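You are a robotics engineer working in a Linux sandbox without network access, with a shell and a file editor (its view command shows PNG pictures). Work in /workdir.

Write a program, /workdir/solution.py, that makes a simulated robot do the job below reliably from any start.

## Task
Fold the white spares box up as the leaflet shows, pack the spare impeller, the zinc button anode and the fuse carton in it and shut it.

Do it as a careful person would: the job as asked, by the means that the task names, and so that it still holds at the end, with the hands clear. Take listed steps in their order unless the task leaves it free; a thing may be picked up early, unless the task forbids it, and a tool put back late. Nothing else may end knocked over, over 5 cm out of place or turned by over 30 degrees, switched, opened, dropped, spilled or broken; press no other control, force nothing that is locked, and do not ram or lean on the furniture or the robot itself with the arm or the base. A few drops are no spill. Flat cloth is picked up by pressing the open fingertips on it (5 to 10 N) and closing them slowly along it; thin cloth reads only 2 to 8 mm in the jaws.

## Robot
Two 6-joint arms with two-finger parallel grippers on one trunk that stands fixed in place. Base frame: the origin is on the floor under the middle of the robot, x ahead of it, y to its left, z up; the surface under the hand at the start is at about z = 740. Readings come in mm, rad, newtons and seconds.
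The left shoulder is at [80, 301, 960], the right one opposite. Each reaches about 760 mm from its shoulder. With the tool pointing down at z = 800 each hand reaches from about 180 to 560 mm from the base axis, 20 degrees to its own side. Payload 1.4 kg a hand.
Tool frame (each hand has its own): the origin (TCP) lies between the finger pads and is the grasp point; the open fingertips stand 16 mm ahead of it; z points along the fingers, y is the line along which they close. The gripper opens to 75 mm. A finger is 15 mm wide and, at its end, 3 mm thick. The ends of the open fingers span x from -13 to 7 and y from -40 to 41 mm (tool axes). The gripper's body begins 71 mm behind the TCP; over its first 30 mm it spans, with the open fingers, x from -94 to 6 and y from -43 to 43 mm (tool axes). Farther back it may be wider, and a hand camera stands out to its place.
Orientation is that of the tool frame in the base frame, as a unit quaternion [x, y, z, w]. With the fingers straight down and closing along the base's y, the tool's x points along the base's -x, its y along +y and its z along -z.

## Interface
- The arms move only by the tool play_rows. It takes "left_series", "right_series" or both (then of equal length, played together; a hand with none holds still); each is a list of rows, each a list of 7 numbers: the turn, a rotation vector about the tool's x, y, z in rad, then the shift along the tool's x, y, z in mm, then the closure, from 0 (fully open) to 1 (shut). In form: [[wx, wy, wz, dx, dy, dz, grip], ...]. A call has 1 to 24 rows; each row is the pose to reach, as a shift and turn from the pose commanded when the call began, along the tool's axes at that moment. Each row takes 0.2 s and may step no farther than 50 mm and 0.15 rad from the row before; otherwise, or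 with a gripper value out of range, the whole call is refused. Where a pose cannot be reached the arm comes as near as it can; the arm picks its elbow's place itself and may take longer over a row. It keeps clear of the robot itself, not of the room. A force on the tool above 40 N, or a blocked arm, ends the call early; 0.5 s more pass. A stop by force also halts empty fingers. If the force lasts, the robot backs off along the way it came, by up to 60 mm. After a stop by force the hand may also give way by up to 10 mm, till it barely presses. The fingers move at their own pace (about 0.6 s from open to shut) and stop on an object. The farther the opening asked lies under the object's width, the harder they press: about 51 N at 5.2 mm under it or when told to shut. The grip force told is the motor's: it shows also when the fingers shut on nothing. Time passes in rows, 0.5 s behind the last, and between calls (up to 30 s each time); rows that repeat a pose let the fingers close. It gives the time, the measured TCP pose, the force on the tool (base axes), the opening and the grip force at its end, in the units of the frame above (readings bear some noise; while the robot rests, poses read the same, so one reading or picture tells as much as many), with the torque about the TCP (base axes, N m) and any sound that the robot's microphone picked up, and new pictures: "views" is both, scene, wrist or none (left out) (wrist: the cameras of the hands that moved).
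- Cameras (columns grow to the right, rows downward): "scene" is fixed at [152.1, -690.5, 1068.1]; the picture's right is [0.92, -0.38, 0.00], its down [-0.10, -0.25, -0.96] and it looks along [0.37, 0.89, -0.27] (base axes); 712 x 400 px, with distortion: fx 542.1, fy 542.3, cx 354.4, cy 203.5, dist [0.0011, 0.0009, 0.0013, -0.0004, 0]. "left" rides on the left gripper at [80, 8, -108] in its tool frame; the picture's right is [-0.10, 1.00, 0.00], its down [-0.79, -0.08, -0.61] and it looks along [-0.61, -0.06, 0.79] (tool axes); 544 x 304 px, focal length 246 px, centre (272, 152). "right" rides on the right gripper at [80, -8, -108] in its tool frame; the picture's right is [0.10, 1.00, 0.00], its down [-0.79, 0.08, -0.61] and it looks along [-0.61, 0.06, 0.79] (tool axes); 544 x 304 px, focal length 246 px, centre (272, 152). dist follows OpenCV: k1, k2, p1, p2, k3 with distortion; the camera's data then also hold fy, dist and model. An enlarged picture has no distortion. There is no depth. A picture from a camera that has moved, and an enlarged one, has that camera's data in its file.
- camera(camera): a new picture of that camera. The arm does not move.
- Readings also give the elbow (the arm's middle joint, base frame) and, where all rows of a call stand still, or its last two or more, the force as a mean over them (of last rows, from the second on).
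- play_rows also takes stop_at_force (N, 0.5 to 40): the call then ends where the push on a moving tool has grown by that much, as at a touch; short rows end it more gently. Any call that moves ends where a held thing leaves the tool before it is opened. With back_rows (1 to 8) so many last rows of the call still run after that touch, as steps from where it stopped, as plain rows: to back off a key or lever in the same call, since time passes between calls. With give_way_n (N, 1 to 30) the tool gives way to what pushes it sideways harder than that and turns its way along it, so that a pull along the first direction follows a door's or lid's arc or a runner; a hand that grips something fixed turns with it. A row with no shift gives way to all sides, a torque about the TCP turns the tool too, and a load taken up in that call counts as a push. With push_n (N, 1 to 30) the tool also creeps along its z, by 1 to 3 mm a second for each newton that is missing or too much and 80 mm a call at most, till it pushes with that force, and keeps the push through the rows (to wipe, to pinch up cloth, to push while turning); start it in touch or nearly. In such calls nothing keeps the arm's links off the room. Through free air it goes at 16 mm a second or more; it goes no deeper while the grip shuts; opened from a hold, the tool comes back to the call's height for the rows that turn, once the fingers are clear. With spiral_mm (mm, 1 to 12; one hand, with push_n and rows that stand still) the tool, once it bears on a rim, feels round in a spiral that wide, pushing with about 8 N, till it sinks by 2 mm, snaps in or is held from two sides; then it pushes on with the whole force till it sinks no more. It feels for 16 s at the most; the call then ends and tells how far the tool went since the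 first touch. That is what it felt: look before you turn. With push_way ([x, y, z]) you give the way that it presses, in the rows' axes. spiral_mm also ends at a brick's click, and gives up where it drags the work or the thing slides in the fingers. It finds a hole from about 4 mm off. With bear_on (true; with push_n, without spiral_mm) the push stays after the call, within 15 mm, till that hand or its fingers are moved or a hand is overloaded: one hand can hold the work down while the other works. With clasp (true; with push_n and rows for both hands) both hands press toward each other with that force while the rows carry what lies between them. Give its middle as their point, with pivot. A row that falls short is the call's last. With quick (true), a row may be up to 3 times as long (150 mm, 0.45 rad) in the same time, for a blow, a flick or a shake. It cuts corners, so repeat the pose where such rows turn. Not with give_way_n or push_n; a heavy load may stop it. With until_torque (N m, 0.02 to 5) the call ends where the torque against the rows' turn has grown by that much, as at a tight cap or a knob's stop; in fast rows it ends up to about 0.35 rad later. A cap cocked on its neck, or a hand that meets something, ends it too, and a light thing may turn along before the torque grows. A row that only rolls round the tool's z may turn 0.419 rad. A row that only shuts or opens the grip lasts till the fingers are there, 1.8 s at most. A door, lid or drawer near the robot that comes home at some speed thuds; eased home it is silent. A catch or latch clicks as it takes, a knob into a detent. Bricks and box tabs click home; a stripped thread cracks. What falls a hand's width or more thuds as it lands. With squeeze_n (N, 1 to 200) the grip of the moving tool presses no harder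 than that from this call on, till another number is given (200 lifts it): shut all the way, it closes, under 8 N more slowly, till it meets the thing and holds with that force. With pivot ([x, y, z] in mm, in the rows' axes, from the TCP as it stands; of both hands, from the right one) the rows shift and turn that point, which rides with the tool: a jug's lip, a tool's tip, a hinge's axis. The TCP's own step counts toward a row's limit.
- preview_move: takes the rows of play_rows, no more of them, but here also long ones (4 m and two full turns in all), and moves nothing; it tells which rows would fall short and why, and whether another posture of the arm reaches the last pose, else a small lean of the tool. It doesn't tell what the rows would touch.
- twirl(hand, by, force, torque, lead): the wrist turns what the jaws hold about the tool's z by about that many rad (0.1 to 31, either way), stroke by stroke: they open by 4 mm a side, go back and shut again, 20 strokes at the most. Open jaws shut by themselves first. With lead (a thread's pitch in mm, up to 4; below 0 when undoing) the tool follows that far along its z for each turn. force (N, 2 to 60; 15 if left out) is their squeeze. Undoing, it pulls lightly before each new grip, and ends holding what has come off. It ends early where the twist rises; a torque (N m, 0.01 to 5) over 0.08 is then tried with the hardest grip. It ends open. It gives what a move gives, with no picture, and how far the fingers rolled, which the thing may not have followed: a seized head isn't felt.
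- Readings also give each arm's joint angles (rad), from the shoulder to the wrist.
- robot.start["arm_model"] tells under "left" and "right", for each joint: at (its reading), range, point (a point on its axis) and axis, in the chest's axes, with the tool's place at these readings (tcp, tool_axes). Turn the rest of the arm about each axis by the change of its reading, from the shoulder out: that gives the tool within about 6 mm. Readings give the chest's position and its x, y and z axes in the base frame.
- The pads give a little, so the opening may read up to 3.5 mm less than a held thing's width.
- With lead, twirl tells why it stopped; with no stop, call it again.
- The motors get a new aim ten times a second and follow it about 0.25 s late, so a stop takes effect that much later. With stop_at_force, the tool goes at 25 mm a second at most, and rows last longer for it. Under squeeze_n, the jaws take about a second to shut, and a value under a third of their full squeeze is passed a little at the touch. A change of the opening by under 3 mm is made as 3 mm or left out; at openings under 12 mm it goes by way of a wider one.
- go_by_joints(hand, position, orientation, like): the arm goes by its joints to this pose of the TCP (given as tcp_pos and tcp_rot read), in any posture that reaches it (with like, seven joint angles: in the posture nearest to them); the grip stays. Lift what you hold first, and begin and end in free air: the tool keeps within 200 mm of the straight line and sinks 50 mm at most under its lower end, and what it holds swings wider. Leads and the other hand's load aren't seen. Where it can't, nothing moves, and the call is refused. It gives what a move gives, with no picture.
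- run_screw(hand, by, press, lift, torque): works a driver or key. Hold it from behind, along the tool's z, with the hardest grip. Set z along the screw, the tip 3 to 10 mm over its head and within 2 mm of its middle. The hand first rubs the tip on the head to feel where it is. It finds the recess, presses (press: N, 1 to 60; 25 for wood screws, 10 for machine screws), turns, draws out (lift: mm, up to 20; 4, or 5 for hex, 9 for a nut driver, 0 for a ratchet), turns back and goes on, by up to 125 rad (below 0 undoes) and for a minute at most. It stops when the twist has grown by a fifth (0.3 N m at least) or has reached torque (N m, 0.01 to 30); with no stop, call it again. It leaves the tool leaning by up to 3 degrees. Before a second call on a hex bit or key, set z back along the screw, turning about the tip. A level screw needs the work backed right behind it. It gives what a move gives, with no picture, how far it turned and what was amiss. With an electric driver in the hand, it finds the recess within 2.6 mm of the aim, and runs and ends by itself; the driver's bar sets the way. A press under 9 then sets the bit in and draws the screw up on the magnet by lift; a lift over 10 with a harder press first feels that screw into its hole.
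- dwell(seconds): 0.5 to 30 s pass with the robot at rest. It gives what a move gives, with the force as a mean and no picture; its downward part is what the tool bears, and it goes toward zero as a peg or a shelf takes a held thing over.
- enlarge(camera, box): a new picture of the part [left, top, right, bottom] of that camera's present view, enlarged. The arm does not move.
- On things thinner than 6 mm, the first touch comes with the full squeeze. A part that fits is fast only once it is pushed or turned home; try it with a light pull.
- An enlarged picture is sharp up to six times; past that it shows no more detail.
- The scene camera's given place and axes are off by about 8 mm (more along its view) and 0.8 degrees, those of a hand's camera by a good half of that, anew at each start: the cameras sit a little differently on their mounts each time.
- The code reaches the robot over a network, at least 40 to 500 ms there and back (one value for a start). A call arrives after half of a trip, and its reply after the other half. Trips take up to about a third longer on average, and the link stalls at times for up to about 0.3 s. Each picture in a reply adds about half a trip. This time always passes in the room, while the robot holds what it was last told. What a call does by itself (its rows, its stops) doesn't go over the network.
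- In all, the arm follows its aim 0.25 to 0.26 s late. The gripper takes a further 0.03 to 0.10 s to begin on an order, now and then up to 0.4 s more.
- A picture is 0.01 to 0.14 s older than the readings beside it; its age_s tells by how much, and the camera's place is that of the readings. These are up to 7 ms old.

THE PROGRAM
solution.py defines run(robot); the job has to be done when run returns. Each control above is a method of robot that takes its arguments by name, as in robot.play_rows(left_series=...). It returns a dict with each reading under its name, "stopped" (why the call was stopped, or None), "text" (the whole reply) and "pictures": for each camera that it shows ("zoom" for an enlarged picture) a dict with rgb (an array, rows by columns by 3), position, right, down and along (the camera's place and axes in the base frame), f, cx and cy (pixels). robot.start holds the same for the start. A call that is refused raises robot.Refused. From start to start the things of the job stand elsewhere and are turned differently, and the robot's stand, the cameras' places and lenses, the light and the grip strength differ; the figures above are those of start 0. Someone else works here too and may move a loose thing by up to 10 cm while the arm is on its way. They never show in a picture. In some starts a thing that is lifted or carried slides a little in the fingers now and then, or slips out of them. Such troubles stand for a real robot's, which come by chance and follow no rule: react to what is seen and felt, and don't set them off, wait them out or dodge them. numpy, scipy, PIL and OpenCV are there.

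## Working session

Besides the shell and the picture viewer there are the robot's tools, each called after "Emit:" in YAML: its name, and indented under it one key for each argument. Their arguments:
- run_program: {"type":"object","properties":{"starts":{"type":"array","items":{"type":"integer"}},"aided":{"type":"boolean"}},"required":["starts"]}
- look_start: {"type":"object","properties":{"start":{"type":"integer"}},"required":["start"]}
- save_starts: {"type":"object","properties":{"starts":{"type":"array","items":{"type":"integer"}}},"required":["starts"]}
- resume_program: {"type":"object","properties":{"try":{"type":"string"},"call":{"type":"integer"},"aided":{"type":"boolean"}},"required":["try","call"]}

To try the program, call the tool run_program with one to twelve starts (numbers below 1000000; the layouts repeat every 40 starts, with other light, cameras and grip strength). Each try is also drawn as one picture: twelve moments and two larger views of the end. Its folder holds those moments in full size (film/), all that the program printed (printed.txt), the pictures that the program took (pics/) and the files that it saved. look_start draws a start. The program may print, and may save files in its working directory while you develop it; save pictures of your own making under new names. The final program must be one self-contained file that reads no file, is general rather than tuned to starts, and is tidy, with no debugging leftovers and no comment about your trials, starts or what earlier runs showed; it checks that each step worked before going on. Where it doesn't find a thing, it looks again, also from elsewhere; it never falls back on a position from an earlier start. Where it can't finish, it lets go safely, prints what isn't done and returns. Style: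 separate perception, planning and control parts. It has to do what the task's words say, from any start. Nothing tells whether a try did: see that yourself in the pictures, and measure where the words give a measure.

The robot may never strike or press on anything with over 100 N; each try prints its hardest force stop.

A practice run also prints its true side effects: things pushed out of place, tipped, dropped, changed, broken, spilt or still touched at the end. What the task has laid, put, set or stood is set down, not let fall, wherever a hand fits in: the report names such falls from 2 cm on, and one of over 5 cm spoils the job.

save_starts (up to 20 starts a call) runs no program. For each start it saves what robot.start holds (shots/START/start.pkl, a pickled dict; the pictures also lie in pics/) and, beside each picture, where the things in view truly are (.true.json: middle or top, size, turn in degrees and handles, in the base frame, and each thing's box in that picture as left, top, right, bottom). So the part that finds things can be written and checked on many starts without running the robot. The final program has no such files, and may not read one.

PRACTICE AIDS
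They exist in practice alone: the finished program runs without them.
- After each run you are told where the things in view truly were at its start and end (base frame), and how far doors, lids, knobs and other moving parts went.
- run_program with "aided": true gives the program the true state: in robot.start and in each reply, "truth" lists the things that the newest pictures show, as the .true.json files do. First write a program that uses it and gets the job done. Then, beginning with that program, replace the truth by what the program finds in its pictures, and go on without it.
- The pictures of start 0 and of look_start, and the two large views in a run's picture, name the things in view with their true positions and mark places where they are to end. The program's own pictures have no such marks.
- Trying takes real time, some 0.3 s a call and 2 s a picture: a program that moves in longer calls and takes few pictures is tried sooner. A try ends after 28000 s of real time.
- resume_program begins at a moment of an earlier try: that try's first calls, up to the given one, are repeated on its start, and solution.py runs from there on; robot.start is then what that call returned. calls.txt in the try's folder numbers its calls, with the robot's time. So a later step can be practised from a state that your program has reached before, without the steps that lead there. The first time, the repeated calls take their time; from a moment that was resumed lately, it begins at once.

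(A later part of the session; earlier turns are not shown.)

Emit:
run_program:
  starts: [229,214,215,233,239,222,207,208,216,217,221,209]
  aided: true

```text
start 229: the program ran to its end; ended at 252 s after 108 calls; force stops 0; side effects: none; picture: runs/092_start229/film.png
truly, at the start (base frame, mm): white spares box middle [294.0, -216.0, 741.0], turned -55.0 degrees; spare impeller middle [310.0, 36.0, 751.0], turned -51.0 degrees; white spares box inside top [295.0, -215.0, 743.0], turned -55.0 degrees; zinc button anode middle [572.0, -13.0, 750.0], turned -95.0 degrees; white spares box left back ear middle [307.0, -56.0, 741.0], turned to 0.0 degrees (shut 90.0, open 0.0); white spares box left side middle [223.0, -115.0, 741.0], turned to 0.0 degrees (shut 90.0, open 0.0); white spares box left lid wing middle [396.0, -6.0, 741.0], turned to 0.0 degrees (shut 90.0, open 0.0); white spares box back wall middle [378.0, -156.0, 741.0], turned to -0.0 degrees (shut 90.0, open 0.0); white spares box left front ear middle [139.0, -174.0, 741.0], turned to -0.0 degrees (shut 90.0, open 0.0); white spares box right front ear middle [281.0, -375.0, 741.0], turned to -0.0 degrees (shut 90.0, open 0.0); white spares box lid middle [459.0, -100.0, 741.0], turned to 0.0 degrees (shut 90.0, open 0.0); white spares box right side middle [365.0, -316.0, 741.0], turned to 0.0 degrees (shut 90.0, open 0.0); white spares box wall top middle [185.0, -293.0, 741.0], turned to -0.0 degrees (shut 90.0, open 0.0); white spares box front wall middle [210.0, -275.0, 741.0], turned to -0.0 degrees (shut 90.0, open 0.0); white spares box inner wall middle [161.0, -309.0, 741.0], turned to -0.0 degrees (shut 90.0, open 0.0); white spares box lid flap middle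 [535.0, -46.0, 741.0], turned to 0.0 degrees (shut 90.0, open 0.0)
truly, at the end (base frame, mm): white spares box middle [294.0, -216.0, 741.0], turned -55.0 degrees; spare impeller middle [310.0, 36.0, 751.0], turned -51.0 degrees; fine line tape middle [262.0, -855.0, 749.0], turned -135.0 degrees; white spares box left lid wing middle [396.0, -6.0, 741.0], turned to 0.0 degrees (shut 90.0, open 0.0)
truly, parts that move: white spares box left back ear turns from 90 (shut) to 0 (open) degrees: 0 at the start, 0 to 0 on the way, 0 at the end; white spares box left side turns from 90 (shut) to 0 (open) degrees: 0 at the start, 0 to 0 on the way, 0 at the end; white spares box left lid wing turns from 90 (shut) to 0 (open) degrees: 0 at the start, 0 to 0 on the way, 0 at the end; white spares box back wall turns from 90 (shut) to 0 (open) degrees: -0 at the start, -0 to -0 on the way, -0 at the end; white spares box left front ear turns from 90 (shut) to 0 (open) degrees: -0 at the start, -0 to -0 on the way, -0 at the end; white spares box right front ear turns from 90 (shut) to 0 (open) degrees: -0 at the start, -0 to -0 on the way, -0 at the end; white spares box lid turns from 90 (shut) to 0 (open) degrees: 0 at the start, 0 to 0 on the way, 0 at the end; white spares box right side turns from 90 (shut) to 0 (open) degrees: 0 at the start, 0 to 0 on the way, 0 at the end
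FAILED look over the table 108 Trouble('the carton is not to be found')

start 214: the program ran to its end; ended at 1734 s after 597 calls; force stops 0; side effects: none; picture: runs/092_start214/film.png
truly, at the start (base frame, mm): white spares box middle [296.0, 214.0, 741.0], turned 172.0 degrees; spare impeller middle [250.0, 466.0, 751.0], turned -64.0 degrees; white spares box inside top [296.0, 213.0, 743.0], turned 172.0 degrees; zinc button anode middle [430.0, 540.0, 750.0], turned 163.0 degrees; fuse carton middle [349.0, -258.0, 750.0], turned -70.0 degrees; white spares box lid middle [267.0, 15.0, 741.0], turned to 0.0 degrees (shut 90.0, open 0.0); white spares box wall top middle [316.0, 346.0, 741.0], turned to -0.0 degrees (shut 90.0, open 0.0); white spares box right front ear middle [190.0, 334.0, 741.0], turned to -0.0 degrees (shut 90.0, open 0.0); white spares box front wall middle [311.0, 317.0, 741.0], turned to -0.0 degrees (shut 90.0, open 0.0); white spares box inner wall middle [320.0, 375.0, 741.0], turned to -0.0 degrees (shut 90.0, open 0.0); white spares box lid flap middle [253.0, -77.0, 741.0], turned to 0.0 degrees (shut 90.0, open 0.0); white spares box left lid wing middle [378.0, -4.0, 741.0], turned to 0.0 degrees (shut 90.0, open 0.0); white spares box back wall middle [281.0, 112.0, 741.0], turned to -0.0 degrees (shut 90.0, open 0.0); white spares box right lid wing middle [156.0, 28.0, 741.0], turned to 0.0 degrees (shut 90.0, open 0.0); white spares box right side middle [175.0, 232.0, 741.0], turned to 0.0 degrees (shut 90.0, open 0.0); white spares box left back ear middle [403.0, 95.0, 741.0], turned to 0.0 degrees (shut 90.0, open 0.0)
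truly, at the end (base frame, mm): white spares box middle [400.0, 134.0, 741.0], turned -173.0 degrees; white spares box right front ear middle [325.0, 199.0, 768.0], turned to 89.6 degrees (shut 90.0, open 0.0); white spares box wall top middle [392.0, 207.0, 795.0], turned to 87.3 degrees (shut 90.0, open 0.0); white spares box front wall middle [391.0, 210.0, 768.0], turned to 89.5 degrees (shut 90.0, open 0.0); white spares box lid flap middle [393.0, 199.0, 774.0], turned to 87.9 degrees (shut 90.0, open 0.0); white spares box inner wall middle [392.0, 203.0, 769.0], turned to 91.9 degrees (shut 90.0, open 0.0)
truly, parts that move: white spares box lid turns from 90 (shut) to 0 (open) degrees: 0 at the start, -1.6 to 91.7 on the way, 91.7 at the end; white spares box wall top turns from 90 (shut) to 0 (open) degrees: -0 at the start, -0 to 98.2 on the way, 87.3 at the end; white spares box right front ear turns from 90 (shut) to 0 (open) degrees: -0 at the start, -31.2 to 145.1 on the way, 89.6 at the end; white spares box front wall turns from 90 (shut) to 0 (open) degrees: -0 at the start, -0.1 to 90.5 on the way, 89.5 at the end; white spares box inner wall turns from 90 (shut) to 0 (open) degrees: -0 at the start, -0.1 to 110 on the way, 91.9 at the end; white spares box lid flap turns from 90 (shut) to 0 (open) degrees: 0 at the start, -18.9 to 123.3 on the way, 87.9 at the end; white spares box left lid wing turns from 90 (shut) to 0 (open) degrees: 0 at the start, 0 to 150.7 on the way, 89.5 at the end; white spares box back wall turns from 90 (shut) to 0 (open) degrees: -0 at the start, -1.3 to 90.5 on the way, 87.6 at the end
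A try failed, as the card does not stay folded
A try failed, as the anode is not in the jaws
A try failed, as the anode had to be moved first
ALL DONE 595

start 215: the program ran to its end; ended at 1514 s after 528 calls; force stops 0; side effects: none; picture: runs/092_start215/film.png
truly, at the start (base frame, mm): white spares box middle [313.0, 9.0, 741.0], turned -2.0 degrees; spare impeller middle [251.0, 411.0, 751.0], turned 81.0 degrees; white spares box inside top [313.0, 11.0, 743.0], turned -2.0 degrees; zinc button anode middle [447.0, 291.0, 750.0], turned 150.0 degrees; fuse carton middle [347.0, -368.0, 750.0], turned 78.0 degrees; white spares box front wall middle [309.0, -94.0, 741.0], turned to -0.0 degrees (shut 90.0, open 0.0); white spares box wall top middle [308.0, -124.0, 741.0], turned to -0.0 degrees (shut 90.0, open 0.0); white spares box left front ear middle [186.0, -88.0, 741.0], turned to -0.0 degrees (shut 90.0, open 0.0); white spares box back wall middle [317.0, 112.0, 741.0], turned to -0.0 degrees (shut 90.0, open 0.0); white spares box inner wall middle [307.0, -153.0, 741.0], turned to -0.0 degrees (shut 90.0, open 0.0); white spares box lid middle [321.0, 210.0, 741.0], turned to 0.0 degrees (shut 90.0, open 0.0); white spares box left side middle [190.0, 14.0, 741.0], turned to 0.0 degrees (shut 90.0, open 0.0); white spares box left lid wing middle [209.0, 218.0, 741.0], turned to 0.0 degrees (shut 90.0, open 0.0); white spares box left back ear middle [194.0, 116.0, 741.0], turned to 0.0 degrees (shut 90.0, open 0.0); white spares box right front ear middle [432.0, -98.0, 741.0], turned to -0.0 degrees (shut 90.0, open 0.0); white spares box right lid wing middle [433.0, 209.0, 741.0], turned to 0.0 degrees (shut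 90.0, open 0.0)
truly, at the end (base frame, mm): white spares box wall top middle [396.0, -195.0, 795.0], turned to 87.9 degrees (shut 90.0, open 0.0); white spares box front wall middle [396.0, -198.0, 768.0], turned to 89.5 degrees (shut 90.0, open 0.0); white spares box lid flap middle [397.0, -186.0, 776.0], turned to 88.4 degrees (shut 90.0, open 0.0); white spares box inner wall middle [396.0, -191.0, 769.0], turned to 91.4 degrees (shut 90.0, open 0.0)
truly, parts that move: white spares box front wall turns from 90 (shut) to 0 (open) degrees: -0 at the start, -0.1 to 90.5 on the way, 89.5 at the end; white spares box wall top turns from 90 (shut) to 0 (open) degrees: -0 at the start, -0 to 98 on the way, 87.9 at the end; white spares box left front ear turns from 90 (shut) to 0 (open) degrees: -0 at the start, -30.7 to 144.5 on the way, 89.6 at the end; white spares box back wall turns from 90 (shut) to 0 (open) degrees: -0 at the start, -1.2 to 90.5 on the way, 87.5 at the end; white spares box inner wall turns from 90 (shut) to 0 (open) degrees: -0 at the start, -0.1 to 110.3 on the way, 91.4 at the end; white spares box lid turns from 90 (shut) to 0 (open) degrees: 0 at the start, -0.7 to 91.2 on the way, 91.2 at the end; white spares box left side turns from 90 (shut) to 0 (open) degrees: 0 at the start, 0 to 147.2 on the way, 89.4 at the end; white spares box left lid wing turns from 90 (shut) to 0 (open) degrees: 0 at the start, 0 to 149.3 on the way, 88.9 at the end
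A try failed, as the impeller had to be moved first
ALL DONE 526

start 233: the program ran to its end; ended at 1664 s after 563 calls; force stops 0; side effects: none; picture: runs/092_start233/film.png
truly, at the start (base frame, mm): white spares box middle [422.0, 195.0, 741.0], turned 176.0 degrees; spare impeller middle [339.0, 499.0, 751.0], turned -95.0 degrees; white spares box inside top [422.0, 193.0, 743.0], turned 176.0 degrees; zinc button anode middle [663.0, 465.0, 750.0], turned 50.0 degrees; fuse carton middle [398.0, -371.0, 750.0], turned 124.0 degrees; white spares box right lid wing middle [296.0, -2.0, 741.0], turned to 0.0 degrees (shut 90.0, open 0.0); white spares box right front ear middle [306.0, 305.0, 741.0], turned to -0.0 degrees (shut 90.0, open 0.0); white spares box right back ear middle [292.0, 101.0, 741.0], turned to 0.0 degrees (shut 90.0, open 0.0); white spares box inner wall middle [433.0, 357.0, 741.0], turned to -0.0 degrees (shut 90.0, open 0.0); white spares box wall top middle [431.0, 328.0, 741.0], turned to -0.0 degrees (shut 90.0, open 0.0); white spares box lid middle [409.0, -6.0, 741.0], turned to 0.0 degrees (shut 90.0, open 0.0); white spares box front wall middle [429.0, 298.0, 741.0], turned to -0.0 degrees (shut 90.0, open 0.0); white spares box lid flap middle [402.0, -99.0, 741.0], turned to 0.0 degrees (shut 90.0, open 0.0); white spares box right side middle [299.0, 203.0, 741.0], turned to 0.0 degrees (shut 90.0, open 0.0); white spares box back wall middle [415.0, 92.0, 741.0], turned to -0.0 degrees (shut 90.0, open 0.0); white spares box left lid wing middle [520.0, -17.0, 741.0], turned to 0.0 degrees (shut 90.0, open 0.0)
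truly, at the end (base frame, mm): white spares box wall top middle [393.0, 196.0, 795.0], turned to 88.9 degrees (shut 90.0, open 0.0); white spares box front wall middle [393.0, 200.0, 768.0], turned to 89.5 degrees (shut 90.0, open 0.0); white spares box lid flap middle [394.0, 188.0, 776.0], turned to 88.4 degrees (shut 90.0, open 0.0); white spares box inner wall middle [393.0, 193.0, 769.0], turned to 90.4 degrees (shut 90.0, open 0.0)
truly, parts that move: white spares box right lid wing turns from 90 (shut) to 0 (open) degrees: 0 at the start, 0 to 150.7 on the way, 89.6 at the end; white spares box right front ear turns from 90 (shut) to 0 (open) degrees: -0 at the start, -33 to 145.6 on the way, 89.6 at the end; white spares box right back ear turns from 90 (shut) to 0 (open) degrees: 0 at the start, -15.6 to 145.4 on the way, 89.4 at the end; white spares box inner wall turns from 90 (shut) to 0 (open) degrees: -0 at the start, -0 to 110.3 on the way, 90.4 at the end; white spares box wall top turns from 90 (shut) to 0 (open) degrees: -0 at the start, -0 to 98.1 on the way, 88.9 at the end; white spares box lid turns from 90 (shut) to 0 (open) degrees: 0 at the start, -2 to 91.1 on the way, 91.1 at the end; white spares box front wall turns from 90 (shut) to 0 (open) degrees: -0 at the start, -0.1 to 90.5 on the way, 89.5 at the end; white spares box lid flap turns from 90 (shut) to 0 (open) degrees: 0 at the start, -16.6 to 122.3 on the way, 88.4 at the end
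A try failed, as stopped in row 5 (left hand): the held thing left the tool; the commanded pose is now the measured one
ALL DONE 562

start 239: the program ran to its end; ended at 1479 s after 508 calls; force stops 0; side effects: none; picture: runs/092_start239/film.png
truly, at the start (base frame, mm): white spares box middle [453.0, 8.0, 741.0], turned 154.0 degrees; spare impeller middle [296.0, 331.0, 751.0], turned 16.0 degrees; white spares box inside top [452.0, 7.0, 743.0], turned 154.0 degrees; zinc button anode middle [295.0, 214.0, 750.0], turned -43.0 degrees; fuse carton middle [413.0, -381.0, 750.0], turned -17.0 degrees; white spares box right front ear middle [386.0, 154.0, 741.0], turned to -0.0 degrees (shut 90.0, open 0.0); white spares box right back ear middle [297.0, -31.0, 741.0], turned to 0.0 degrees (shut 90.0, open 0.0); white spares box right lid wing middle [263.0, -128.0, 741.0], turned to 0.0 degrees (shut 90.0, open 0.0); white spares box right side middle [342.0, 61.0, 741.0], turned to 0.0 degrees (shut 90.0, open 0.0); white spares box wall top middle [510.0, 128.0, 741.0], turned to -0.0 degrees (shut 90.0, open 0.0); white spares box lid middle [365.0, -173.0, 741.0], turned to 0.0 degrees (shut 90.0, open 0.0); white spares box front wall middle [497.0, 101.0, 741.0], turned to -0.0 degrees (shut 90.0, open 0.0); white spares box inner wall middle [523.0, 155.0, 741.0], turned to -0.0 degrees (shut 90.0, open 0.0); white spares box back wall middle [408.0, -85.0, 741.0], turned to -0.0 degrees (shut 90.0, open 0.0); white spares box lid flap middle [325.0, -258.0, 741.0], turned to 0.0 degrees (shut 90.0, open 0.0); white spares box left lid wing middle [465.0, -225.0, 741.0], turned to 0.0 degrees (shut 90.0, open 0.0)
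truly, at the end (base frame, mm): white spares box middle [416.0, 105.0, 741.0], turned -175.0 degrees; white spares box wall top middle [409.0, 178.0, 795.0], turned to 88.5 degrees (shut 90.0, open 0.0)
truly, parts that move: white spares box right front ear turns from 90 (shut) to 0 (open) degrees: -0 at the start, -29.7 to 145.7 on the way, 89.6 at the end; white spares box right back ear turns from 90 (shut) to 0 (open) degrees: 0 at the start, -28.2 to 145.1 on the way, 89.4 at the end; white spares box right lid wing turns from 90 (shut) to 0 (open) degrees: 0 at the start, 0 to 150.3 on the way, 89.5 at the end; white spares box right side turns from 90 (shut) to 0 (open) degrees: 0 at the start, 0 to 147 on the way, 89.4 at the end; white spares box wall top turns from 90 (shut) to 0 (open) degrees: -0 at the start, -0 to 98.3 on the way, 88.5 at the end; white spares box lid turns from 90 (shut) to 0 (open) degrees: 0 at the start, -0.4 to 91.6 on the way, 91.5 at the end; white spares box front wall turns from 90 (shut) to 0 (open) degrees: -0 at the start, -0.1 to 90.5 on the way, 89.5 at the end; white spares box inner wall turns from 90 (shut) to 0 (open) degrees: -0 at the start, -0 to 110 on the way, 90.7 at the end
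ALL DONE 507

start 222: the program ran to its end; ended at 1682 s after 532 calls; force stops 0; side effects: none; picture: runs/092_start222/film.png
truly, at the start (base frame, mm): white spares box middle [470.0, -96.0, 741.0], turned -12.0 degrees; spare impeller middle [378.0, 263.0, 751.0], turned -176.0 degrees; white spares box inside top [470.0, -94.0, 743.0], turned -12.0 degrees; zinc button anode middle [573.0, 279.0, 750.0], turned -85.0 degrees; fuse carton middle [457.0, -420.0, 750.0], turned 143.0 degrees; white spares box left front ear middle [328.0, -170.0, 741.0], turned to -0.0 degrees (shut 90.0, open 0.0); white spares box left lid wing middle [404.0, 128.0, 741.0], turned to 0.0 degrees (shut 90.0, open 0.0); white spares box left back ear middle [372.0, 31.0, 741.0], turned to 0.0 degrees (shut 90.0, open 0.0); white spares box front wall middle [448.0, -197.0, 741.0], turned to -0.0 degrees (shut 90.0, open 0.0); white spares box wall top middle [441.0, -226.0, 741.0], turned to -0.0 degrees (shut 90.0, open 0.0); white spares box left side middle [350.0, -69.0, 741.0], turned to 0.0 degrees (shut 90.0, open 0.0); white spares box inner wall middle [435.0, -255.0, 741.0], turned to -0.0 degrees (shut 90.0, open 0.0); white spares box lid middle [513.0, 101.0, 741.0], turned to 0.0 degrees (shut 90.0, open 0.0); white spares box back wall middle [492.0, 5.0, 741.0], turned to -0.0 degrees (shut 90.0, open 0.0); white spares box right front ear middle [568.0, -222.0, 741.0], turned to -0.0 degrees (shut 90.0, open 0.0); white spares box lid flap middle [533.0, 192.0, 741.0], turned to 0.0 degrees (shut 90.0, open 0.0)
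truly, at the end (base frame, mm): 
truly, parts that move: white spares box left front ear turns from 90 (shut) to 0 (open) degrees: -0 at the start, -29 to 145.3 on the way, 89.6 at the end; white spares box left lid wing turns from 90 (shut) to 0 (open) degrees: 0 at the start, 0 to 149 on the way, 88.8 at the end; white spares box left back ear turns from 90 (shut) to 0 (open) degrees: 0 at the start, -27.9 to 146.2 on the way, 89.4 at the end; white spares box front wall turns from 90 (shut) to 0 (open) degrees: -0 at the start, -0.1 to 90.5 on the way, 89.5 at the end; white spares box wall top turns from 90 (shut) to 0 (open) degrees: -0 at the start, -0 to 98.3 on the way, 87.7 at the end; white spares box left side turns from 90 (shut) to 0 (open) degrees: 0 at the start, 0 to 146.8 on the way, 89.4 at the end; white spares box inner wall turns from 90 (shut) to 0 (open) degrees: -0 at the start, -0.1 to 108.8 on the way, 91.5 at the end; white spares box lid turns from 90 (shut) to 0 (open) degrees: 0 at the start, -0.4 to 91.6 on the way, 91.6 at the end
ALL DONE 531

start 207: the program ran to its end; ended at 1602 s after 524 calls; force stops 0; side effects: none; picture: runs/092_start207/film.png
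truly, at the start (base frame, mm): white spares box middle [331.0, 147.0, 741.0], turned 172.0 degrees; spare impeller middle [236.0, 454.0, 751.0], turned -159.0 degrees; white spares box inside top [330.0, 145.0, 743.0], turned 172.0 degrees; zinc button anode middle [420.0, 381.0, 750.0], turned -71.0 degrees; fuse carton middle [283.0, -278.0, 750.0], turned -17.0 degrees; white spares box lid middle [303.0, -53.0, 741.0], turned to 0.0 degrees (shut 90.0, open 0.0); white spares box back wall middle [316.0, 44.0, 741.0], turned to -0.0 degrees (shut 90.0, open 0.0); white spares box right lid wing middle [191.0, -40.0, 741.0], turned to 0.0 degrees (shut 90.0, open 0.0); white spares box right back ear middle [195.0, 62.0, 741.0], turned to 0.0 degrees (shut 90.0, open 0.0); white spares box lid flap middle [290.0, -145.0, 741.0], turned to 0.0 degrees (shut 90.0, open 0.0); white spares box left lid wing middle [414.0, -71.0, 741.0], turned to 0.0 degrees (shut 90.0, open 0.0); white spares box left back ear middle [438.0, 28.0, 741.0], turned to 0.0 degrees (shut 90.0, open 0.0); white spares box right front ear middle [223.0, 265.0, 741.0], turned to -0.0 degrees (shut 90.0, open 0.0); white spares box right side middle [209.0, 164.0, 741.0], turned to 0.0 degrees (shut 90.0, open 0.0); white spares box inner wall middle [353.0, 308.0, 741.0], turned to -0.0 degrees (shut 90.0, open 0.0); white spares box wall top middle [349.0, 279.0, 741.0], turned to -0.0 degrees (shut 90.0, open 0.0)
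truly, at the end (base frame, mm): white spares box middle [381.0, 77.0, 741.0], turned 168.0 degrees
truly, parts that move: white spares box lid turns from 90 (shut) to 0 (open) degrees: 0 at the start, -0.3 to 91.7 on the way, 91.7 at the end; white spares box back wall turns from 90 (shut) to 0 (open) degrees: -0 at the start, -1.2 to 90.5 on the way, 87.6 at the end; white spares box right lid wing turns from 90 (shut) to 0 (open) degrees: 0 at the start, 0 to 150.6 on the way, 89.9 at the end; white spares box right back ear turns from 90 (shut) to 0 (open) degrees: 0 at the start, -29.8 to 146.3 on the way, 89.4 at the end; white spares box lid flap turns from 90 (shut) to 0 (open) degrees: 0 at the start, -18.8 to 123.9 on the way, 87.9 at the end; white spares box left lid wing turns from 90 (shut) to 0 (open) degrees: 0 at the start, -0.1 to 150.6 on the way, 89.9 at the end; white spares box left back ear turns from 90 (shut) to 0 (open) degrees: 0 at the start, -27.6 to 145.3 on the way, 89.4 at the end; white spares box right front ear turns from 90 (shut) to 0 (open) degrees: -0 at the start, -31 to 145.4 on the way, 89.6 at the end
ALL DONE 523

start 208: the program ran to its end; ended at 1709 s after 623 calls; force stops 1, the hardest at 40 N; side effects: none; picture: runs/092_start208/film.png
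truly, at the start (base frame, mm): white spares box middle [462.0, -68.0, 741.0], turned 49.0 degrees; spare impeller middle [495.0, 400.0, 751.0], turned 98.0 degrees; white spares box inside top [460.0, -67.0, 743.0], turned 49.0 degrees; zinc button anode middle [499.0, 273.0, 750.0], turned -99.0 degrees; fuse carton middle [568.0, -474.0, 750.0], turned 176.0 degrees; white spares box lid middle [309.0, 64.0, 741.0], turned to -0.0 degrees (shut 90.0, open 0.0); white spares box right lid wing middle [380.0, 151.0, 741.0], turned to 0.0 degrees (shut 90.0, open 0.0); white spares box lid flap middle [239.0, 125.0, 741.0], turned to 0.0 degrees (shut 90.0, open 0.0); white spares box back wall middle [383.0, -1.0, 741.0], turned to 0.0 degrees (shut 90.0, open 0.0); white spares box right back ear middle [465.0, 92.0, 741.0], turned to 0.0 degrees (shut 90.0, open 0.0); white spares box left lid wing middle [233.0, -19.0, 741.0], turned to 0.0 degrees (shut 90.0, open 0.0); white spares box left back ear middle [304.0, -94.0, 741.0], turned to 0.0 degrees (shut 90.0, open 0.0); white spares box left side middle [381.0, -161.0, 741.0], turned to 0.0 degrees (shut 90.0, open 0.0); white spares box right side middle [542.0, 25.0, 741.0], turned to 0.0 degrees (shut 90.0, open 0.0); white spares box left front ear middle [459.0, -228.0, 741.0], turned to -0.0 degrees (shut 90.0, open 0.0); white spares box front wall middle [540.0, -136.0, 741.0], turned to -0.0 degrees (shut 90.0, open 0.0)
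truly, at the end (base frame, mm): white spares box wall top middle [388.0, -194.0, 795.0], turned to 88.7 degrees (shut 90.0, open 0.0); white spares box front wall middle [387.0, -197.0, 768.0], turned to 89.5 degrees (shut 90.0, open 0.0); white spares box lid flap middle [389.0, -186.0, 774.0], turned to 88.0 degrees (shut 90.0, open 0.0); white spares box inner wall middle [388.0, -190.0, 769.0], turned to 90.5 degrees (shut 90.0, open 0.0)
truly, parts that move: white spares box lid turns from 90 (shut) to 0 (open) degrees: -0 at the start, -0.4 to 91.6 on the way, 91.6 at the end; white spares box right lid wing turns from 90 (shut) to 0 (open) degrees: 0 at the start, 0 to 150.6 on the way, 89.4 at the end; white spares box lid flap turns from 90 (shut) to 0 (open) degrees: 0 at the start, -18.7 to 123.5 on the way, 88 at the end; white spares box back wall turns from 90 (shut) to 0 (open) degrees: 0 at the start, -0.7 to 90.5 on the way, 87.5 at the end; white spares box right back ear turns from 90 (shut) to 0 (open) degrees: 0 at the start, -23 to 146 on the way, 89.4 at the end; white spares box left lid wing turns from 90 (shut) to 0 (open) degrees: 0 at the start, 0 to 149.1 on the way, 88.9 at the end; white spares box left back ear turns from 90 (shut) to 0 (open) degrees: 0 at the start, -52.3 to 145.6 on the way, 89.4 at the end; white spares box left side turns from 90 (shut) to 0 (open) degrees: 0 at the start, 0 to 152.9 on the way, 89.4 at the end
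A try failed, as stopped in row 7 (left hand): the held thing left the tool; the commanded pose is now the measured one
ALL DONE 621

start 216: the program ran to its end; ended at 1542 s after 541 calls; force stops 0; side effects: none; picture: runs/092_start216/film.png
truly, at the start (base frame, mm): white spares box middle [413.0, 152.0, 741.0], turned -32.0 degrees; spare impeller middle [325.0, 523.0, 751.0], turned -25.0 degrees; white spares box inside top [414.0, 153.0, 743.0], turned -32.0 degrees; zinc button anode middle [309.0, 388.0, 750.0], turned -6.0 degrees; fuse carton middle [310.0, -167.0, 750.0], turned -163.0 degrees; white spares box left lid wing middle [428.0, 384.0, 741.0], turned to 0.0 degrees (shut 90.0, open 0.0); white spares box left back ear middle [364.0, 304.0, 741.0], turned to 0.0 degrees (shut 90.0, open 0.0); white spares box left side middle [309.0, 218.0, 741.0], turned to 0.0 degrees (shut 90.0, open 0.0); white spares box lid middle [521.0, 321.0, 741.0], turned to 0.0 degrees (shut 90.0, open 0.0); white spares box lid flap middle [571.0, 400.0, 741.0], turned to 0.0 degrees (shut 90.0, open 0.0); white spares box back wall middle [468.0, 239.0, 741.0], turned to -0.0 degrees (shut 90.0, open 0.0); white spares box left front ear middle [254.0, 131.0, 741.0], turned to -0.0 degrees (shut 90.0, open 0.0); white spares box right lid wing middle [617.0, 264.0, 741.0], turned to 0.0 degrees (shut 90.0, open 0.0); white spares box inner wall middle [325.0, 14.0, 741.0], turned to -0.0 degrees (shut 90.0, open 0.0); white spares box right front ear middle [461.0, -1.0, 741.0], turned to -0.0 degrees (shut 90.0, open 0.0); white spares box right back ear middle [571.0, 172.0, 741.0], turned to 0.0 degrees (shut 90.0, open 0.0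)
truly, at the end (base frame, mm): white spares box middle [403.0, -127.0, 741.0], turned -6.0 degrees; white spares box wall top middle [395.0, -200.0, 795.0], turned to 87.3 degrees (shut 90.0, open 0.0); white spares box front wall middle [394.0, -203.0, 768.0], turned to 89.5 degrees (shut 90.0, open 0.0); white spares box lid flap middle [396.0, -191.0, 775.0], turned to 88.1 degrees (shut 90.0, open 0.0); white spares box inner wall middle [395.0, -196.0, 769.0], turned to 91.9 degrees (shut 90.0, open 0.0)
truly, parts that move: white spares box left lid wing turns from 90 (shut) to 0 (open) degrees: 0 at the start, 0 to 149.5 on the way, 89 at the end; white spares box left back ear turns from 90 (shut) to 0 (open) degrees: 0 at the start, -26.9 to 145.4 on the way, 89.4 at the end; white spares box left side turns from 90 (shut) to 0 (open) degrees: 0 at the start, 0 to 145.9 on the way, 89.3 at the end; white spares box lid turns from 90 (shut) to 0 (open) degrees: 0 at the start, -0.3 to 91.5 on the way, 91.5 at the end; white spares box lid flap turns from 90 (shut) to 0 (open) degrees: 0 at the start, -14.7 to 120.7 on the way, 88.1 at the end; white spares box back wall turns from 90 (shut) to 0 (open) degrees: -0 at the start, -1.3 to 90.5 on the way, 87.5 at the end; white spares box left front ear turns from 90 (shut) to 0 (open) degrees: -0 at the start, -27.8 to 146.1 on the way, 89.6 at the end; white spares box right lid wing turns from 90 (shut) to 0 (open) degrees: 0 at the start, -0.3 to 148.9 on the way, 88.8 at the end
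ALL DONE 539

start 217: the program ran to its end; ended at 1439 s after 531 calls; force stops 0; side effects: none; picture: runs/092_start217/film.png
truly, at the start (base frame, mm): white spares box middle [470.0, -36.0, 741.0], turned 10.0 degrees; spare impeller middle [540.0, 396.0, 751.0], turned 43.0 degrees; white spares box inside top [469.0, -34.0, 743.0], turned 10.0 degrees; zinc button anode middle [323.0, 343.0, 750.0], turned 35.0 degrees; fuse carton middle [426.0, -374.0, 750.0], turned 99.0 degrees; white spares box left front ear middle [366.0, -158.0, 741.0], turned to -0.0 degrees (shut 90.0, open 0.0); white spares box left side middle [348.0, -57.0, 741.0], turned to 0.0 degrees (shut 90.0, open 0.0); white spares box left lid wing middle [323.0, 146.0, 741.0], turned to 0.0 degrees (shut 90.0, open 0.0); white spares box left back ear middle [331.0, 44.0, 741.0], turned to 0.0 degrees (shut 90.0, open 0.0); white spares box front wall middle [488.0, -138.0, 741.0], turned to -0.0 degrees (shut 90.0, open 0.0); white spares box wall top middle [493.0, -167.0, 741.0], turned to -0.0 degrees (shut 90.0, open 0.0); white spares box lid middle [435.0, 162.0, 741.0], turned to 0.0 degrees (shut 90.0, open 0.0); white spares box lid flap middle [418.0, 254.0, 741.0], turned to 0.0 degrees (shut 90.0, open 0.0); white spares box inner wall middle [498.0, -196.0, 741.0], turned to -0.0 degrees (shut 90.0, open 0.0); white spares box back wall middle [452.0, 66.0, 741.0], turned to -0.0 degrees (shut 90.0, open 0.0); white spares box right lid wing middle [545.0, 185.0, 741.0], turned to 0.0 degrees (shut 90.0, open 0.0)
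truly, at the end (base frame, mm): white spares box wall top middle [393.0, -193.0, 795.0], turned to 88.9 degrees (shut 90.0, open 0.0); white spares box front wall middle [393.0, -197.0, 768.0], turned to 89.5 degrees (shut 90.0, open 0.0)
truly, parts that move: white spares box left front ear turns from 90 (shut) to 0 (open) degrees: -0 at the start, -30.1 to 146.6 on the way, 89.6 at the end; white spares box left side turns from 90 (shut) to 0 (open) degrees: 0 at the start, 0 to 147 on the way, 89.4 at the end; white spares box left lid wing turns from 90 (shut) to 0 (open) degrees: 0 at the start, 0 to 149.1 on the way, 88.9 at the end; white spares box left back ear turns from 90 (shut) to 0 (open) degrees: 0 at the start, -28.6 to 146.1 on the way, 89.4 at the end; white spares box front wall turns from 90 (shut) to 0 (open) degrees: -0 at the start, -0.1 to 90.5 on the way, 89.5 at the end; white spares box wall top turns from 90 (shut) to 0 (open) degrees: -0 at the start, -0 to 98.4 on the way, 88.9 at the end; white spares box lid turns from 90 (shut) to 0 (open) degrees: 0 at the start, -0.3 to 91.4 on the way, 91.4 at the end; white spares box lid flap turns from 90 (shut) to 0 (open) degrees: 0 at the start, -15 to 122.4 on the way, 88.2 at the end
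A try failed, as stopped in row 11 (left hand): the held thing left the tool; the commanded pose is now the measured one
ALL DONE 529

start 221: the program ran to its end; ended at 1901 s after 632 calls; force stops 0; side effects: none; picture: runs/092_start221/film.png
truly, at the start (base frame, mm): white spares box middle [504.0, 66.0, 741.0], turned 32.0 degrees; spare impeller middle [639.0, 418.0, 751.0], turned -24.0 degrees; white spares box inside top [503.0, 68.0, 743.0], turned 32.0 degrees; zinc button anode middle [415.0, 491.0, 750.0], turned -110.0 degrees; fuse carton middle [616.0, -345.0, 750.0], turned 159.0 degrees; white spares box left side middle [400.0, 0.0, 741.0], turned to 0.0 degrees (shut 90.0, open 0.0); white spares box left back ear middle [345.0, 87.0, 741.0], turned to 0.0 degrees (shut 90.0, open 0.0); white spares box left front ear middle [455.0, -86.0, 741.0], turned to -0.0 degrees (shut 90.0, open 0.0); white spares box left lid wing middle [300.0, 179.0, 741.0], turned to 0.0 degrees (shut 90.0, open 0.0); white spares box back wall middle [449.0, 154.0, 741.0], turned to -0.0 degrees (shut 90.0, open 0.0); white spares box lid flap middle [347.0, 315.0, 741.0], turned to 0.0 degrees (shut 90.0, open 0.0); white spares box front wall middle [559.0, -21.0, 741.0], turned to -0.0 degrees (shut 90.0, open 0.0); white spares box wall top middle [575.0, -46.0, 741.0], turned to -0.0 degrees (shut 90.0, open 0.0); white spares box lid middle [396.0, 236.0, 741.0], turned to -0.0 degrees (shut 90.0, open 0.0); white spares box inner wall middle [591.0, -71.0, 741.0], turned to -0.0 degrees (shut 90.0, open 0.0); white spares box right lid wing middle [490.0, 299.0, 741.0], turned to 0.0 degrees (shut 90.0, open 0.0)
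truly, at the end (base frame, mm): 
truly, parts that move: white spares box left side turns from 90 (shut) to 0 (open) degrees: 0 at the start, -2 to 147.1 on the way, 89.7 at the end; white spares box left back ear turns from 90 (shut) to 0 (open) degrees: 0 at the start, -28.7 to 146 on the way, 89.6 at the end; white spares box left front ear turns from 90 (shut) to 0 (open) degrees: -0 at the start, -30 to 146.1 on the way, 89.6 at the end; white spares box left lid wing turns from 90 (shut) to 0 (open) degrees: 0 at the start, 0 to 150.4 on the way, 89.1 at the end; white spares box back wall turns from 90 (shut) to 0 (open) degrees: -0 at the start, -0.8 to 90.5 on the way, 87.8 at the end; white spares box lid flap turns from 90 (shut) to 0 (open) degrees: 0 at the start, -16.1 to 122.7 on the way, 84.9 at the end; white spares box front wall turns from 90 (shut) to 0 (open) degrees: -0 at the start, -0.1 to 90.5 on the way, 89.5 at the end; white spares box wall top turns from 90 (shut) to 0 (open) degrees: -0 at the start, -0 to 98.3 on the way, 88.3 at the end
A try failed, as stopped in row 21 (right hand): the arm was blocked (hand on something outside); the commanded pose is now the measured one
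ALL DONE 631

start 209: the program ran to its end; ended at 1531 s after 540 calls; force stops 0; side effects: none; picture: runs/092_start209/film.png
truly, at the start (base frame, mm): white spares box middle [391.0, 144.0, 741.0], turned 19.0 degrees; spare impeller middle [457.0, 510.0, 751.0], turned 47.0 degrees; white spares box inside top [390.0, 146.0, 743.0], turned 19.0 degrees; zinc button anode middle [359.0, 543.0, 750.0], turned -155.0 degrees; fuse carton middle [440.0, -245.0, 750.0], turned 153.0 degrees; white spares box left front ear middle [309.0, 7.0, 741.0], turned to -0.0 degrees (shut 90.0, open 0.0); white spares box lid flap middle [293.0, 422.0, 741.0], turned to 0.0 degrees (shut 90.0, open 0.0); white spares box lid middle [324.0, 334.0, 741.0], turned to 0.0 degrees (shut 90.0, open 0.0); white spares box left side middle [275.0, 103.0, 741.0], turned to 0.0 degrees (shut 90.0, open 0.0); white spares box left lid wing middle [217.0, 300.0, 741.0], turned to 0.0 degrees (shut 90.0, open 0.0); white spares box right lid wing middle [429.0, 374.0, 741.0], turned to 0.0 degrees (shut 90.0, open 0.0); white spares box back wall middle [357.0, 241.0, 741.0], turned to -0.0 degrees (shut 90.0, open 0.0); white spares box front wall middle [425.0, 47.0, 741.0], turned to -0.0 degrees (shut 90.0, open 0.0); white spares box wall top middle [435.0, 18.0, 741.0], turned to -0.0 degrees (shut 90.0, open 0.0); white spares box left back ear middle [241.0, 200.0, 741.0], turned to 0.0 degrees (shut 90.0, open 0.0); white spares box inner wall middle [445.0, -9.0, 741.0], turned to -0.0 degrees (shut 90.0, open 0.0)
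truly, at the end (base frame, mm): white spares box wall top middle [397.0, -193.0, 795.0], turned to 87.0 degrees (shut 90.0, open 0.0); white spares box front wall middle [397.0, -196.0, 768.0], turned to 89.5 degrees (shut 90.0, open 0.0); white spares box lid flap middle [398.0, -185.0, 775.0], turned to 88.2 degrees (shut 90.0, open 0.0)
truly, parts that move: white spares box left front ear turns from 90 (shut) to 0 (open) degrees: -0 at the start, -27.9 to 147 on the way, 89.6 at the end; white spares box lid flap turns from 90 (shut) to 0 (open) degrees: 0 at the start, -14.4 to 122.8 on the way, 88.2 at the end; white spares box lid turns from 90 (shut) to 0 (open) degrees: 0 at the start, -0.2 to 91.4 on the way, 91.4 at the end; white spares box left side turns from 90 (shut) to 0 (open) degrees: 0 at the start, 0 to 146.2 on the way, 89.4 at the end; white spares box left lid wing turns from 90 (shut) to 0 (open) degrees: 0 at the start, 0 to 150.2 on the way, 89.5 at the end; white spares box right lid wing turns from 90 (shut) to 0 (open) degrees: 0 at the start, 0 to 148.7 on the way, 88.7 at the end; white spares box back wall turns from 90 (shut) to 0 (open) degrees: -0 at the start, -1 to 90.4 on the way, 87.5 at the end; white spares box front wall turns from 90 (shut) to 0 (open) degrees: -0 at the start, -0.1 to 90.5 on the way, 89.5 at the end
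ALL DONE 538
```

```bash
cd /workdir; for d in runs/092_*; do awk -v d=$d '/^STAGE/{st=$2} /PRINT A try/{print d,"stage",st,$0}' $d/log.txt | cut -c1-150; done; cut -c1-160 runs/092_start229/log.txt | head -40
```

```text
runs/092_start208 stage 17   PRINT A try failed, as stopped in row 7 (left hand): the held thing left the tool; the commanded pose is now the measured
runs/092_start214 stage 5   PRINT A try failed, as the card does not stay folded
runs/092_start214 stage 17   PRINT A try failed, as the anode is not in the jaws
runs/092_start214 stage 17   PRINT A try failed, as the anode had to be moved first
runs/092_start215 stage 16   PRINT A try failed, as the impeller had to be moved first
runs/092_start217 stage 17   PRINT A try failed, as stopped in row 11 (left hand): the held thing left the tool; the commanded pose is now the measure
runs/092_start221 stage 1   PRINT A try failed, as stopped in row 21 (right hand): the arm was blocked (hand on something outside); the commanded pose
runs/092_start233 stage 17   PRINT A try failed, as stopped in row 5 (left hand): the held thing left the tool; the commanded pose is now the measured
STAGE 0 look over the table call 0 clock 0 16:26:56
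  calibrate left 3-17 (300,-211,-54.2) true (294,-216,-54.8) misfit 0.85 tips True
  calibrate right 28-42 (292,-214,-54.5) true (294,-216,-54.8) misfit 0.83 tips True
  spares 56 r
  spares 58 r
  spares 62 l
  spares 66 r
  spares 68 r
  spares 70 r impeller(306,38,0.0) err[0.3 0.7]
  spares 72 r
  spares 75 r impeller(305,41,0.0) err[-1.2  3.2]
  spares 77 r impeller(310,37,0.0) err[ 3.8 -0.8]
  spares 79 r anode(569,-11,0.0) err[ 0.5 -1.3]
  spares 81 r
  spares 83 r
  spares 85 r anode(568,-12,0.0) err[-0.5 -1.8]
  spares 87 l
  spares 90 r
  spares 92 r
  spares 94 l impeller(310,40,0.0) err[3.3 2.2]
  spares 96 r
  spares 98 l anode(566,-6,0.0) err[-2.   3.7]
  spares 100 r
  spares 102 r
  spares 104 l
  spares 106 r
  spares 108 l
  PRINT FAILED look over the table 108 Trouble('the carton is not to be found')
FAILED look over the table Traceback (most recent call last):
  File "solution.py", line 2933, in run
    log(f"STAGE {k} {what} call {r.calls} clock {job.arms.reply['clock']:.0f} {time.strftime('%H:%M:%S')}"); job.persist(action,TRIES)
                                                                                                             ~~~~~~~~~~~^^^^^^^^^^^^^^
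  File "solution.py", line 2506, in persist
    return action(again)
  File "solution.py", line 2435, in survey
    self.find_spare(name)
    ~~~~~~~~~~~~~~~^^^^^^
  File "solution.py", line 2348, in find_spare
    raise Trouble(f"the {name} is not to be found")
sol.Trouble: the carton is not to be found
```

```bash
cd /workdir && for s in 214 233 208 217 221; do echo == $s; grep -n -B7 -A7 "PRINT A try" runs/092_start$s/log.txt | cut -c1-190 | grep -v saved; done
```

```text
== 214
40-  look 188 l1 (356,50,175.8) mis 0.87 d0.9 s-=82 [2s] err(0.4,0.1,-0.1) s-:82/82
41-  script press_side 188-196 w0.0
42-  look 198 l1 (355,50,175.8) mis 0.70 d0.9 s-=85 [2s] err(1.5,-0.1,-0.2) s-:85/85
44-STAGE 5 raise the sides call 198 clock 501 16:32:40
45-  script press_side 198-206 w0.0
46-  look 208 l1 (356,50,176.1) mis 0.91 d0.9 s+=75 [2s] err(0.1,-0.4,0.2) s+:75/73
47:  PRINT A try failed, as the card does not stay folded
48-  look 213 l1 (353,48,175.8) mis 0.63 d0.8 s+=75 fE+=-2 bE+=1 [2s] err(2.2,1.5,-0.1) s+:75/73 fE+:-2/-3 bE+:1/-0
49-  script hold_floor 213-220 w0.0
50-   hold reads [ 1.   2.5 19.2] -> [ 1.   2.5 19.2] push [  0.   0. -22.]
51-  look 222 l1 (353,48,175.6) mis 0.80 d0.8 s+=74 [2s] err(1.9,1.4,-0.3) s+:74/73
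52-  script press_side 222-230 w0.0
53-  look 232 l1 (357,48,176.0) mis 1.03 d0.8 s+=87 [2s] err(-1.0,0.8,0.2) s+:87/88
--
122-  glance 452 mis 1.08 [3.3 0.5]
123-  look 456 l1 (400,142,-172.9) mis 0.89 d0.8  [1s] err(0.0,-0.9,-0.1) 
125-STAGE 17 pack the anode call 456 clock 1372 16:44:52
126-  spares 458 l anode(428,547,0.0) err[1.8 0.9]
127-  spares 461 l anode(426,549,0.0) err[-0.2  2.9]
128-   felt table 463 [-2.4 -0.  -2.6] [-0.3 -0.  -2.8]
129:  PRINT A try failed, as the anode is not in the jaws
130-  look 469 l1 (400,142,-173.0) mis 0.82 d0.8  [2s] err(-0.2,-0.3,-0.2) 
131-  spares 472 l anode(498,541,0.0) err[0.2 1.4]
132-  spares 474 l anode(500,540,0.0) err[2.2 0.9]
133-  spares 476 l anode(500,538,0.0) err[ 2.2 -1.6]
134-  grasp anode 476 None
135-  spares 478 l anode(500,539,0.0) err[ 2.2 -0.6]
136-  spares 481 l anode(496,542,0.0) err[-1.8  2.4]
137-   felt table 483 [-2.8 -2.1 -1.8] [ 0.5 -0.2 -3.6]
138-  grasp anode 485 ('left', '(493,545,133.5)', 41, '->', '(413,496,-150.9)', 46.7)
139-  glance 489 mis 0.82 [0. 0.]
140:  PRINT A try failed, as the anode had to be moved first
141-  look 495 l1 (399,141,-173.1) mis 0.83 d0.9  [2s] err(1.1,-0.0,-0.3) 
142-  spares 498 l anode(424,505,0.0) err[1.  2.9]
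143-  spares 503 l anode(422,505,0.0) err[-1.   2.9]
144-   felt table 505 [-2.3 -0.5 -1.2] [ 0.8  0.2 -4.5]
145-  grasp anode 507 ('left', '(424,503,-50.6)', 0, '->', '(433,176,96.9)', 47.0)
146-  glance 513 mis 0.90 [2.4 0.2]
147-  look 517 l1 (400,142,-173.2) mis 0.79 d0.8  [1s] err(-0.6,-0.1,-0.4) 
== 233
125-STAGE 17 pack the anode call 441 clock 1338 16:42:59
126-  spares 443 l anode(666,467,0.0) err[-0.9  3. ]
127-  spares 448 l anode(663,464,0.0) err[-3.4  0.5]
128-   felt table 450 [-3.8  0.2 -4.1] [ 1.9  0.5 -4.5]
129-   felt table 452 [-3.9  1.3  0.3] [ 2.4  0.6 -5.2]
130-  grasp anode 454 ('left', '(660,464,-164.6)', 41, '->', '(437,147,-104.0)', 46.4)
131-   TEXT 455 stopped in row 5 (left hand): the held thing left the tool; the commanded pose is now the measured one
132:  PRINT A try failed, as stopped in row 5 (left hand): the held thing left the tool; the commanded pose is now the measured one
133-  look 462 l1 (402,122,-174.3) mis 0.82 d0.8  [2s] err(1.5,-1.3,-0.3) 
134-  spares 464 l
135-  spares 466 l anode(648,418,0.0) err[0.2 1. ]
136-  spares 468 l anode(646,415,0.0) err[-1.8 -2. ]
137-  spares 473 l anode(648,416,0.0) err[ 0.2 -0.5]
138-   felt table 475 [-5.7 -0.3 -2. ] [ 2.4  0.7 -6. ]
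139-  grasp anode 477 ('left', '(644,416,-168.9)', 30, '->', '(436,160,95.7)', 47.2)
== 208
135-STAGE 17 pack the anode call 494 clock 1378 16:43:52
136-  spares 496 l anode(400,517,0.0) err[2.3 3.6]
137-  spares 501 l anode(400,518,0.0) err[3.3 4.1]
138-   felt table 503 [-0.4  2.9  1.7] [ 4.3  2.  -8.2]
139-  grasp anode 505 ('left', '(393,513,-147.4)', 41, '->', '(440,-143,84.1)', 47.0)
140-   TEXT 506 stopped in row 7 (left hand): the held thing left the tool; the commanded pose is now the measured one
141:  PRINT A try failed, as stopped in row 7 (left hand): the held thing left the tool; the commanded pose is now the measured one
142-  look 512 l1 (402,-120,-6.3) mis 0.77 d0.9  [2s] err(-0.3,-2.9,0.1) 
143-  spares 515 l
144-  spares 517 l
145-  spares 519 l
146-  spares 521 l anode(501,422,0.0) err[5.9 0.6]
147-  spares 523 l anode(500,424,0.0) err[4.9 2.6]
148-  spares 526 l anode(497,421,0.0) err[ 1.9 -0.4]
== 217
117-STAGE 17 pack the anode call 413 clock 1152 16:42:01
118-  spares 416 l anode(320,502,0.0) err[1.2 3.3]
119-  spares 421 l anode(327,496,0.0) err[ 8.7 -2.2]
120-   felt table 423 [-2.1 -1.6  1.9] [ 3.6  0.6 -8.4]
121-  grasp anode 425 ('left', '(314,499,167.8)', 41, '->', '(436,-144,83.4)', 46.8)
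122-   TEXT 426 heard: thud
123-   TEXT 426 stopped in row 11 (left hand): the held thing left the tool; the commanded pose is now the measured one
124:  PRINT A try failed, as stopped in row 11 (left hand): the held thing left the tool; the commanded pose is now the measured one
125-  look 432 l1 (401,-119,-6.5) mis 0.77 d0.8  [2s] err(-0.3,-1.4,0.2) lid:9/4
126-  spares 434 l anode(450,236,0.0) err[ 4.8 -2.6]
127-  spares 436 l anode(448,237,0.0) err[ 3.3 -1.6]
128-  spares 438 l anode(448,238,0.0) err[ 3.3 -0.1]
129-  spares 440 l anode(474,234,0.0) err[29.3 -5.1]
130-  spares 445 l anode(471,234,0.0) err[25.8 -5.1]
131-   felt table 447 [-5.4  0.6 -0.8] [ 4.4 -0.5 -8.6]
== 221
11-  spares 64 l anode(416,496,0.0) err[-0.2  2. ]
12-   felt table 66 [-0.5  1.3  0.3] [-0.3 -0.2 -4.2]
13-  grasp anode 68 ('left', '(413,494,-151.3)', 0, '->', '(418,578,-142.1)', 47.1)
14-  look 76 r1 (507,70,32.8) mis 0.63 d0.9  [1s] err(0.7,0.8,0.3) 
15-  script drag 76-78 w0.0
16-   TEXT 85 stopped in row 21 (right hand): the arm was blocked (hand on something outside); the commanded pose is now the measured one
17-  script drag 78-85 w0.8
18:  PRINT A try failed, as stopped in row 21 (right hand): the arm was blocked (hand on something outside); the commanded pose is now the measured one
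19-  look 96 l2 (480,35,23.2) mis 0.54 d0.6  [3s] err(-0.0,0.2,0.1) 
20-  look 98 r1 (481,34,23.2) mis 0.64 d0.8  [1s] err(0.9,-1.2,0.2) 
21-  script drag 98-100 w0.0
22-  script drag 100-107 w0.0
23-  script drag 107-108 w0.0
24-  look 111 r1 (427,-22,4.9) mis 0.78 d0.8  [1s] err(-0.8,0.2,0.3) 
25-  script drag 111-113 w0.0
```

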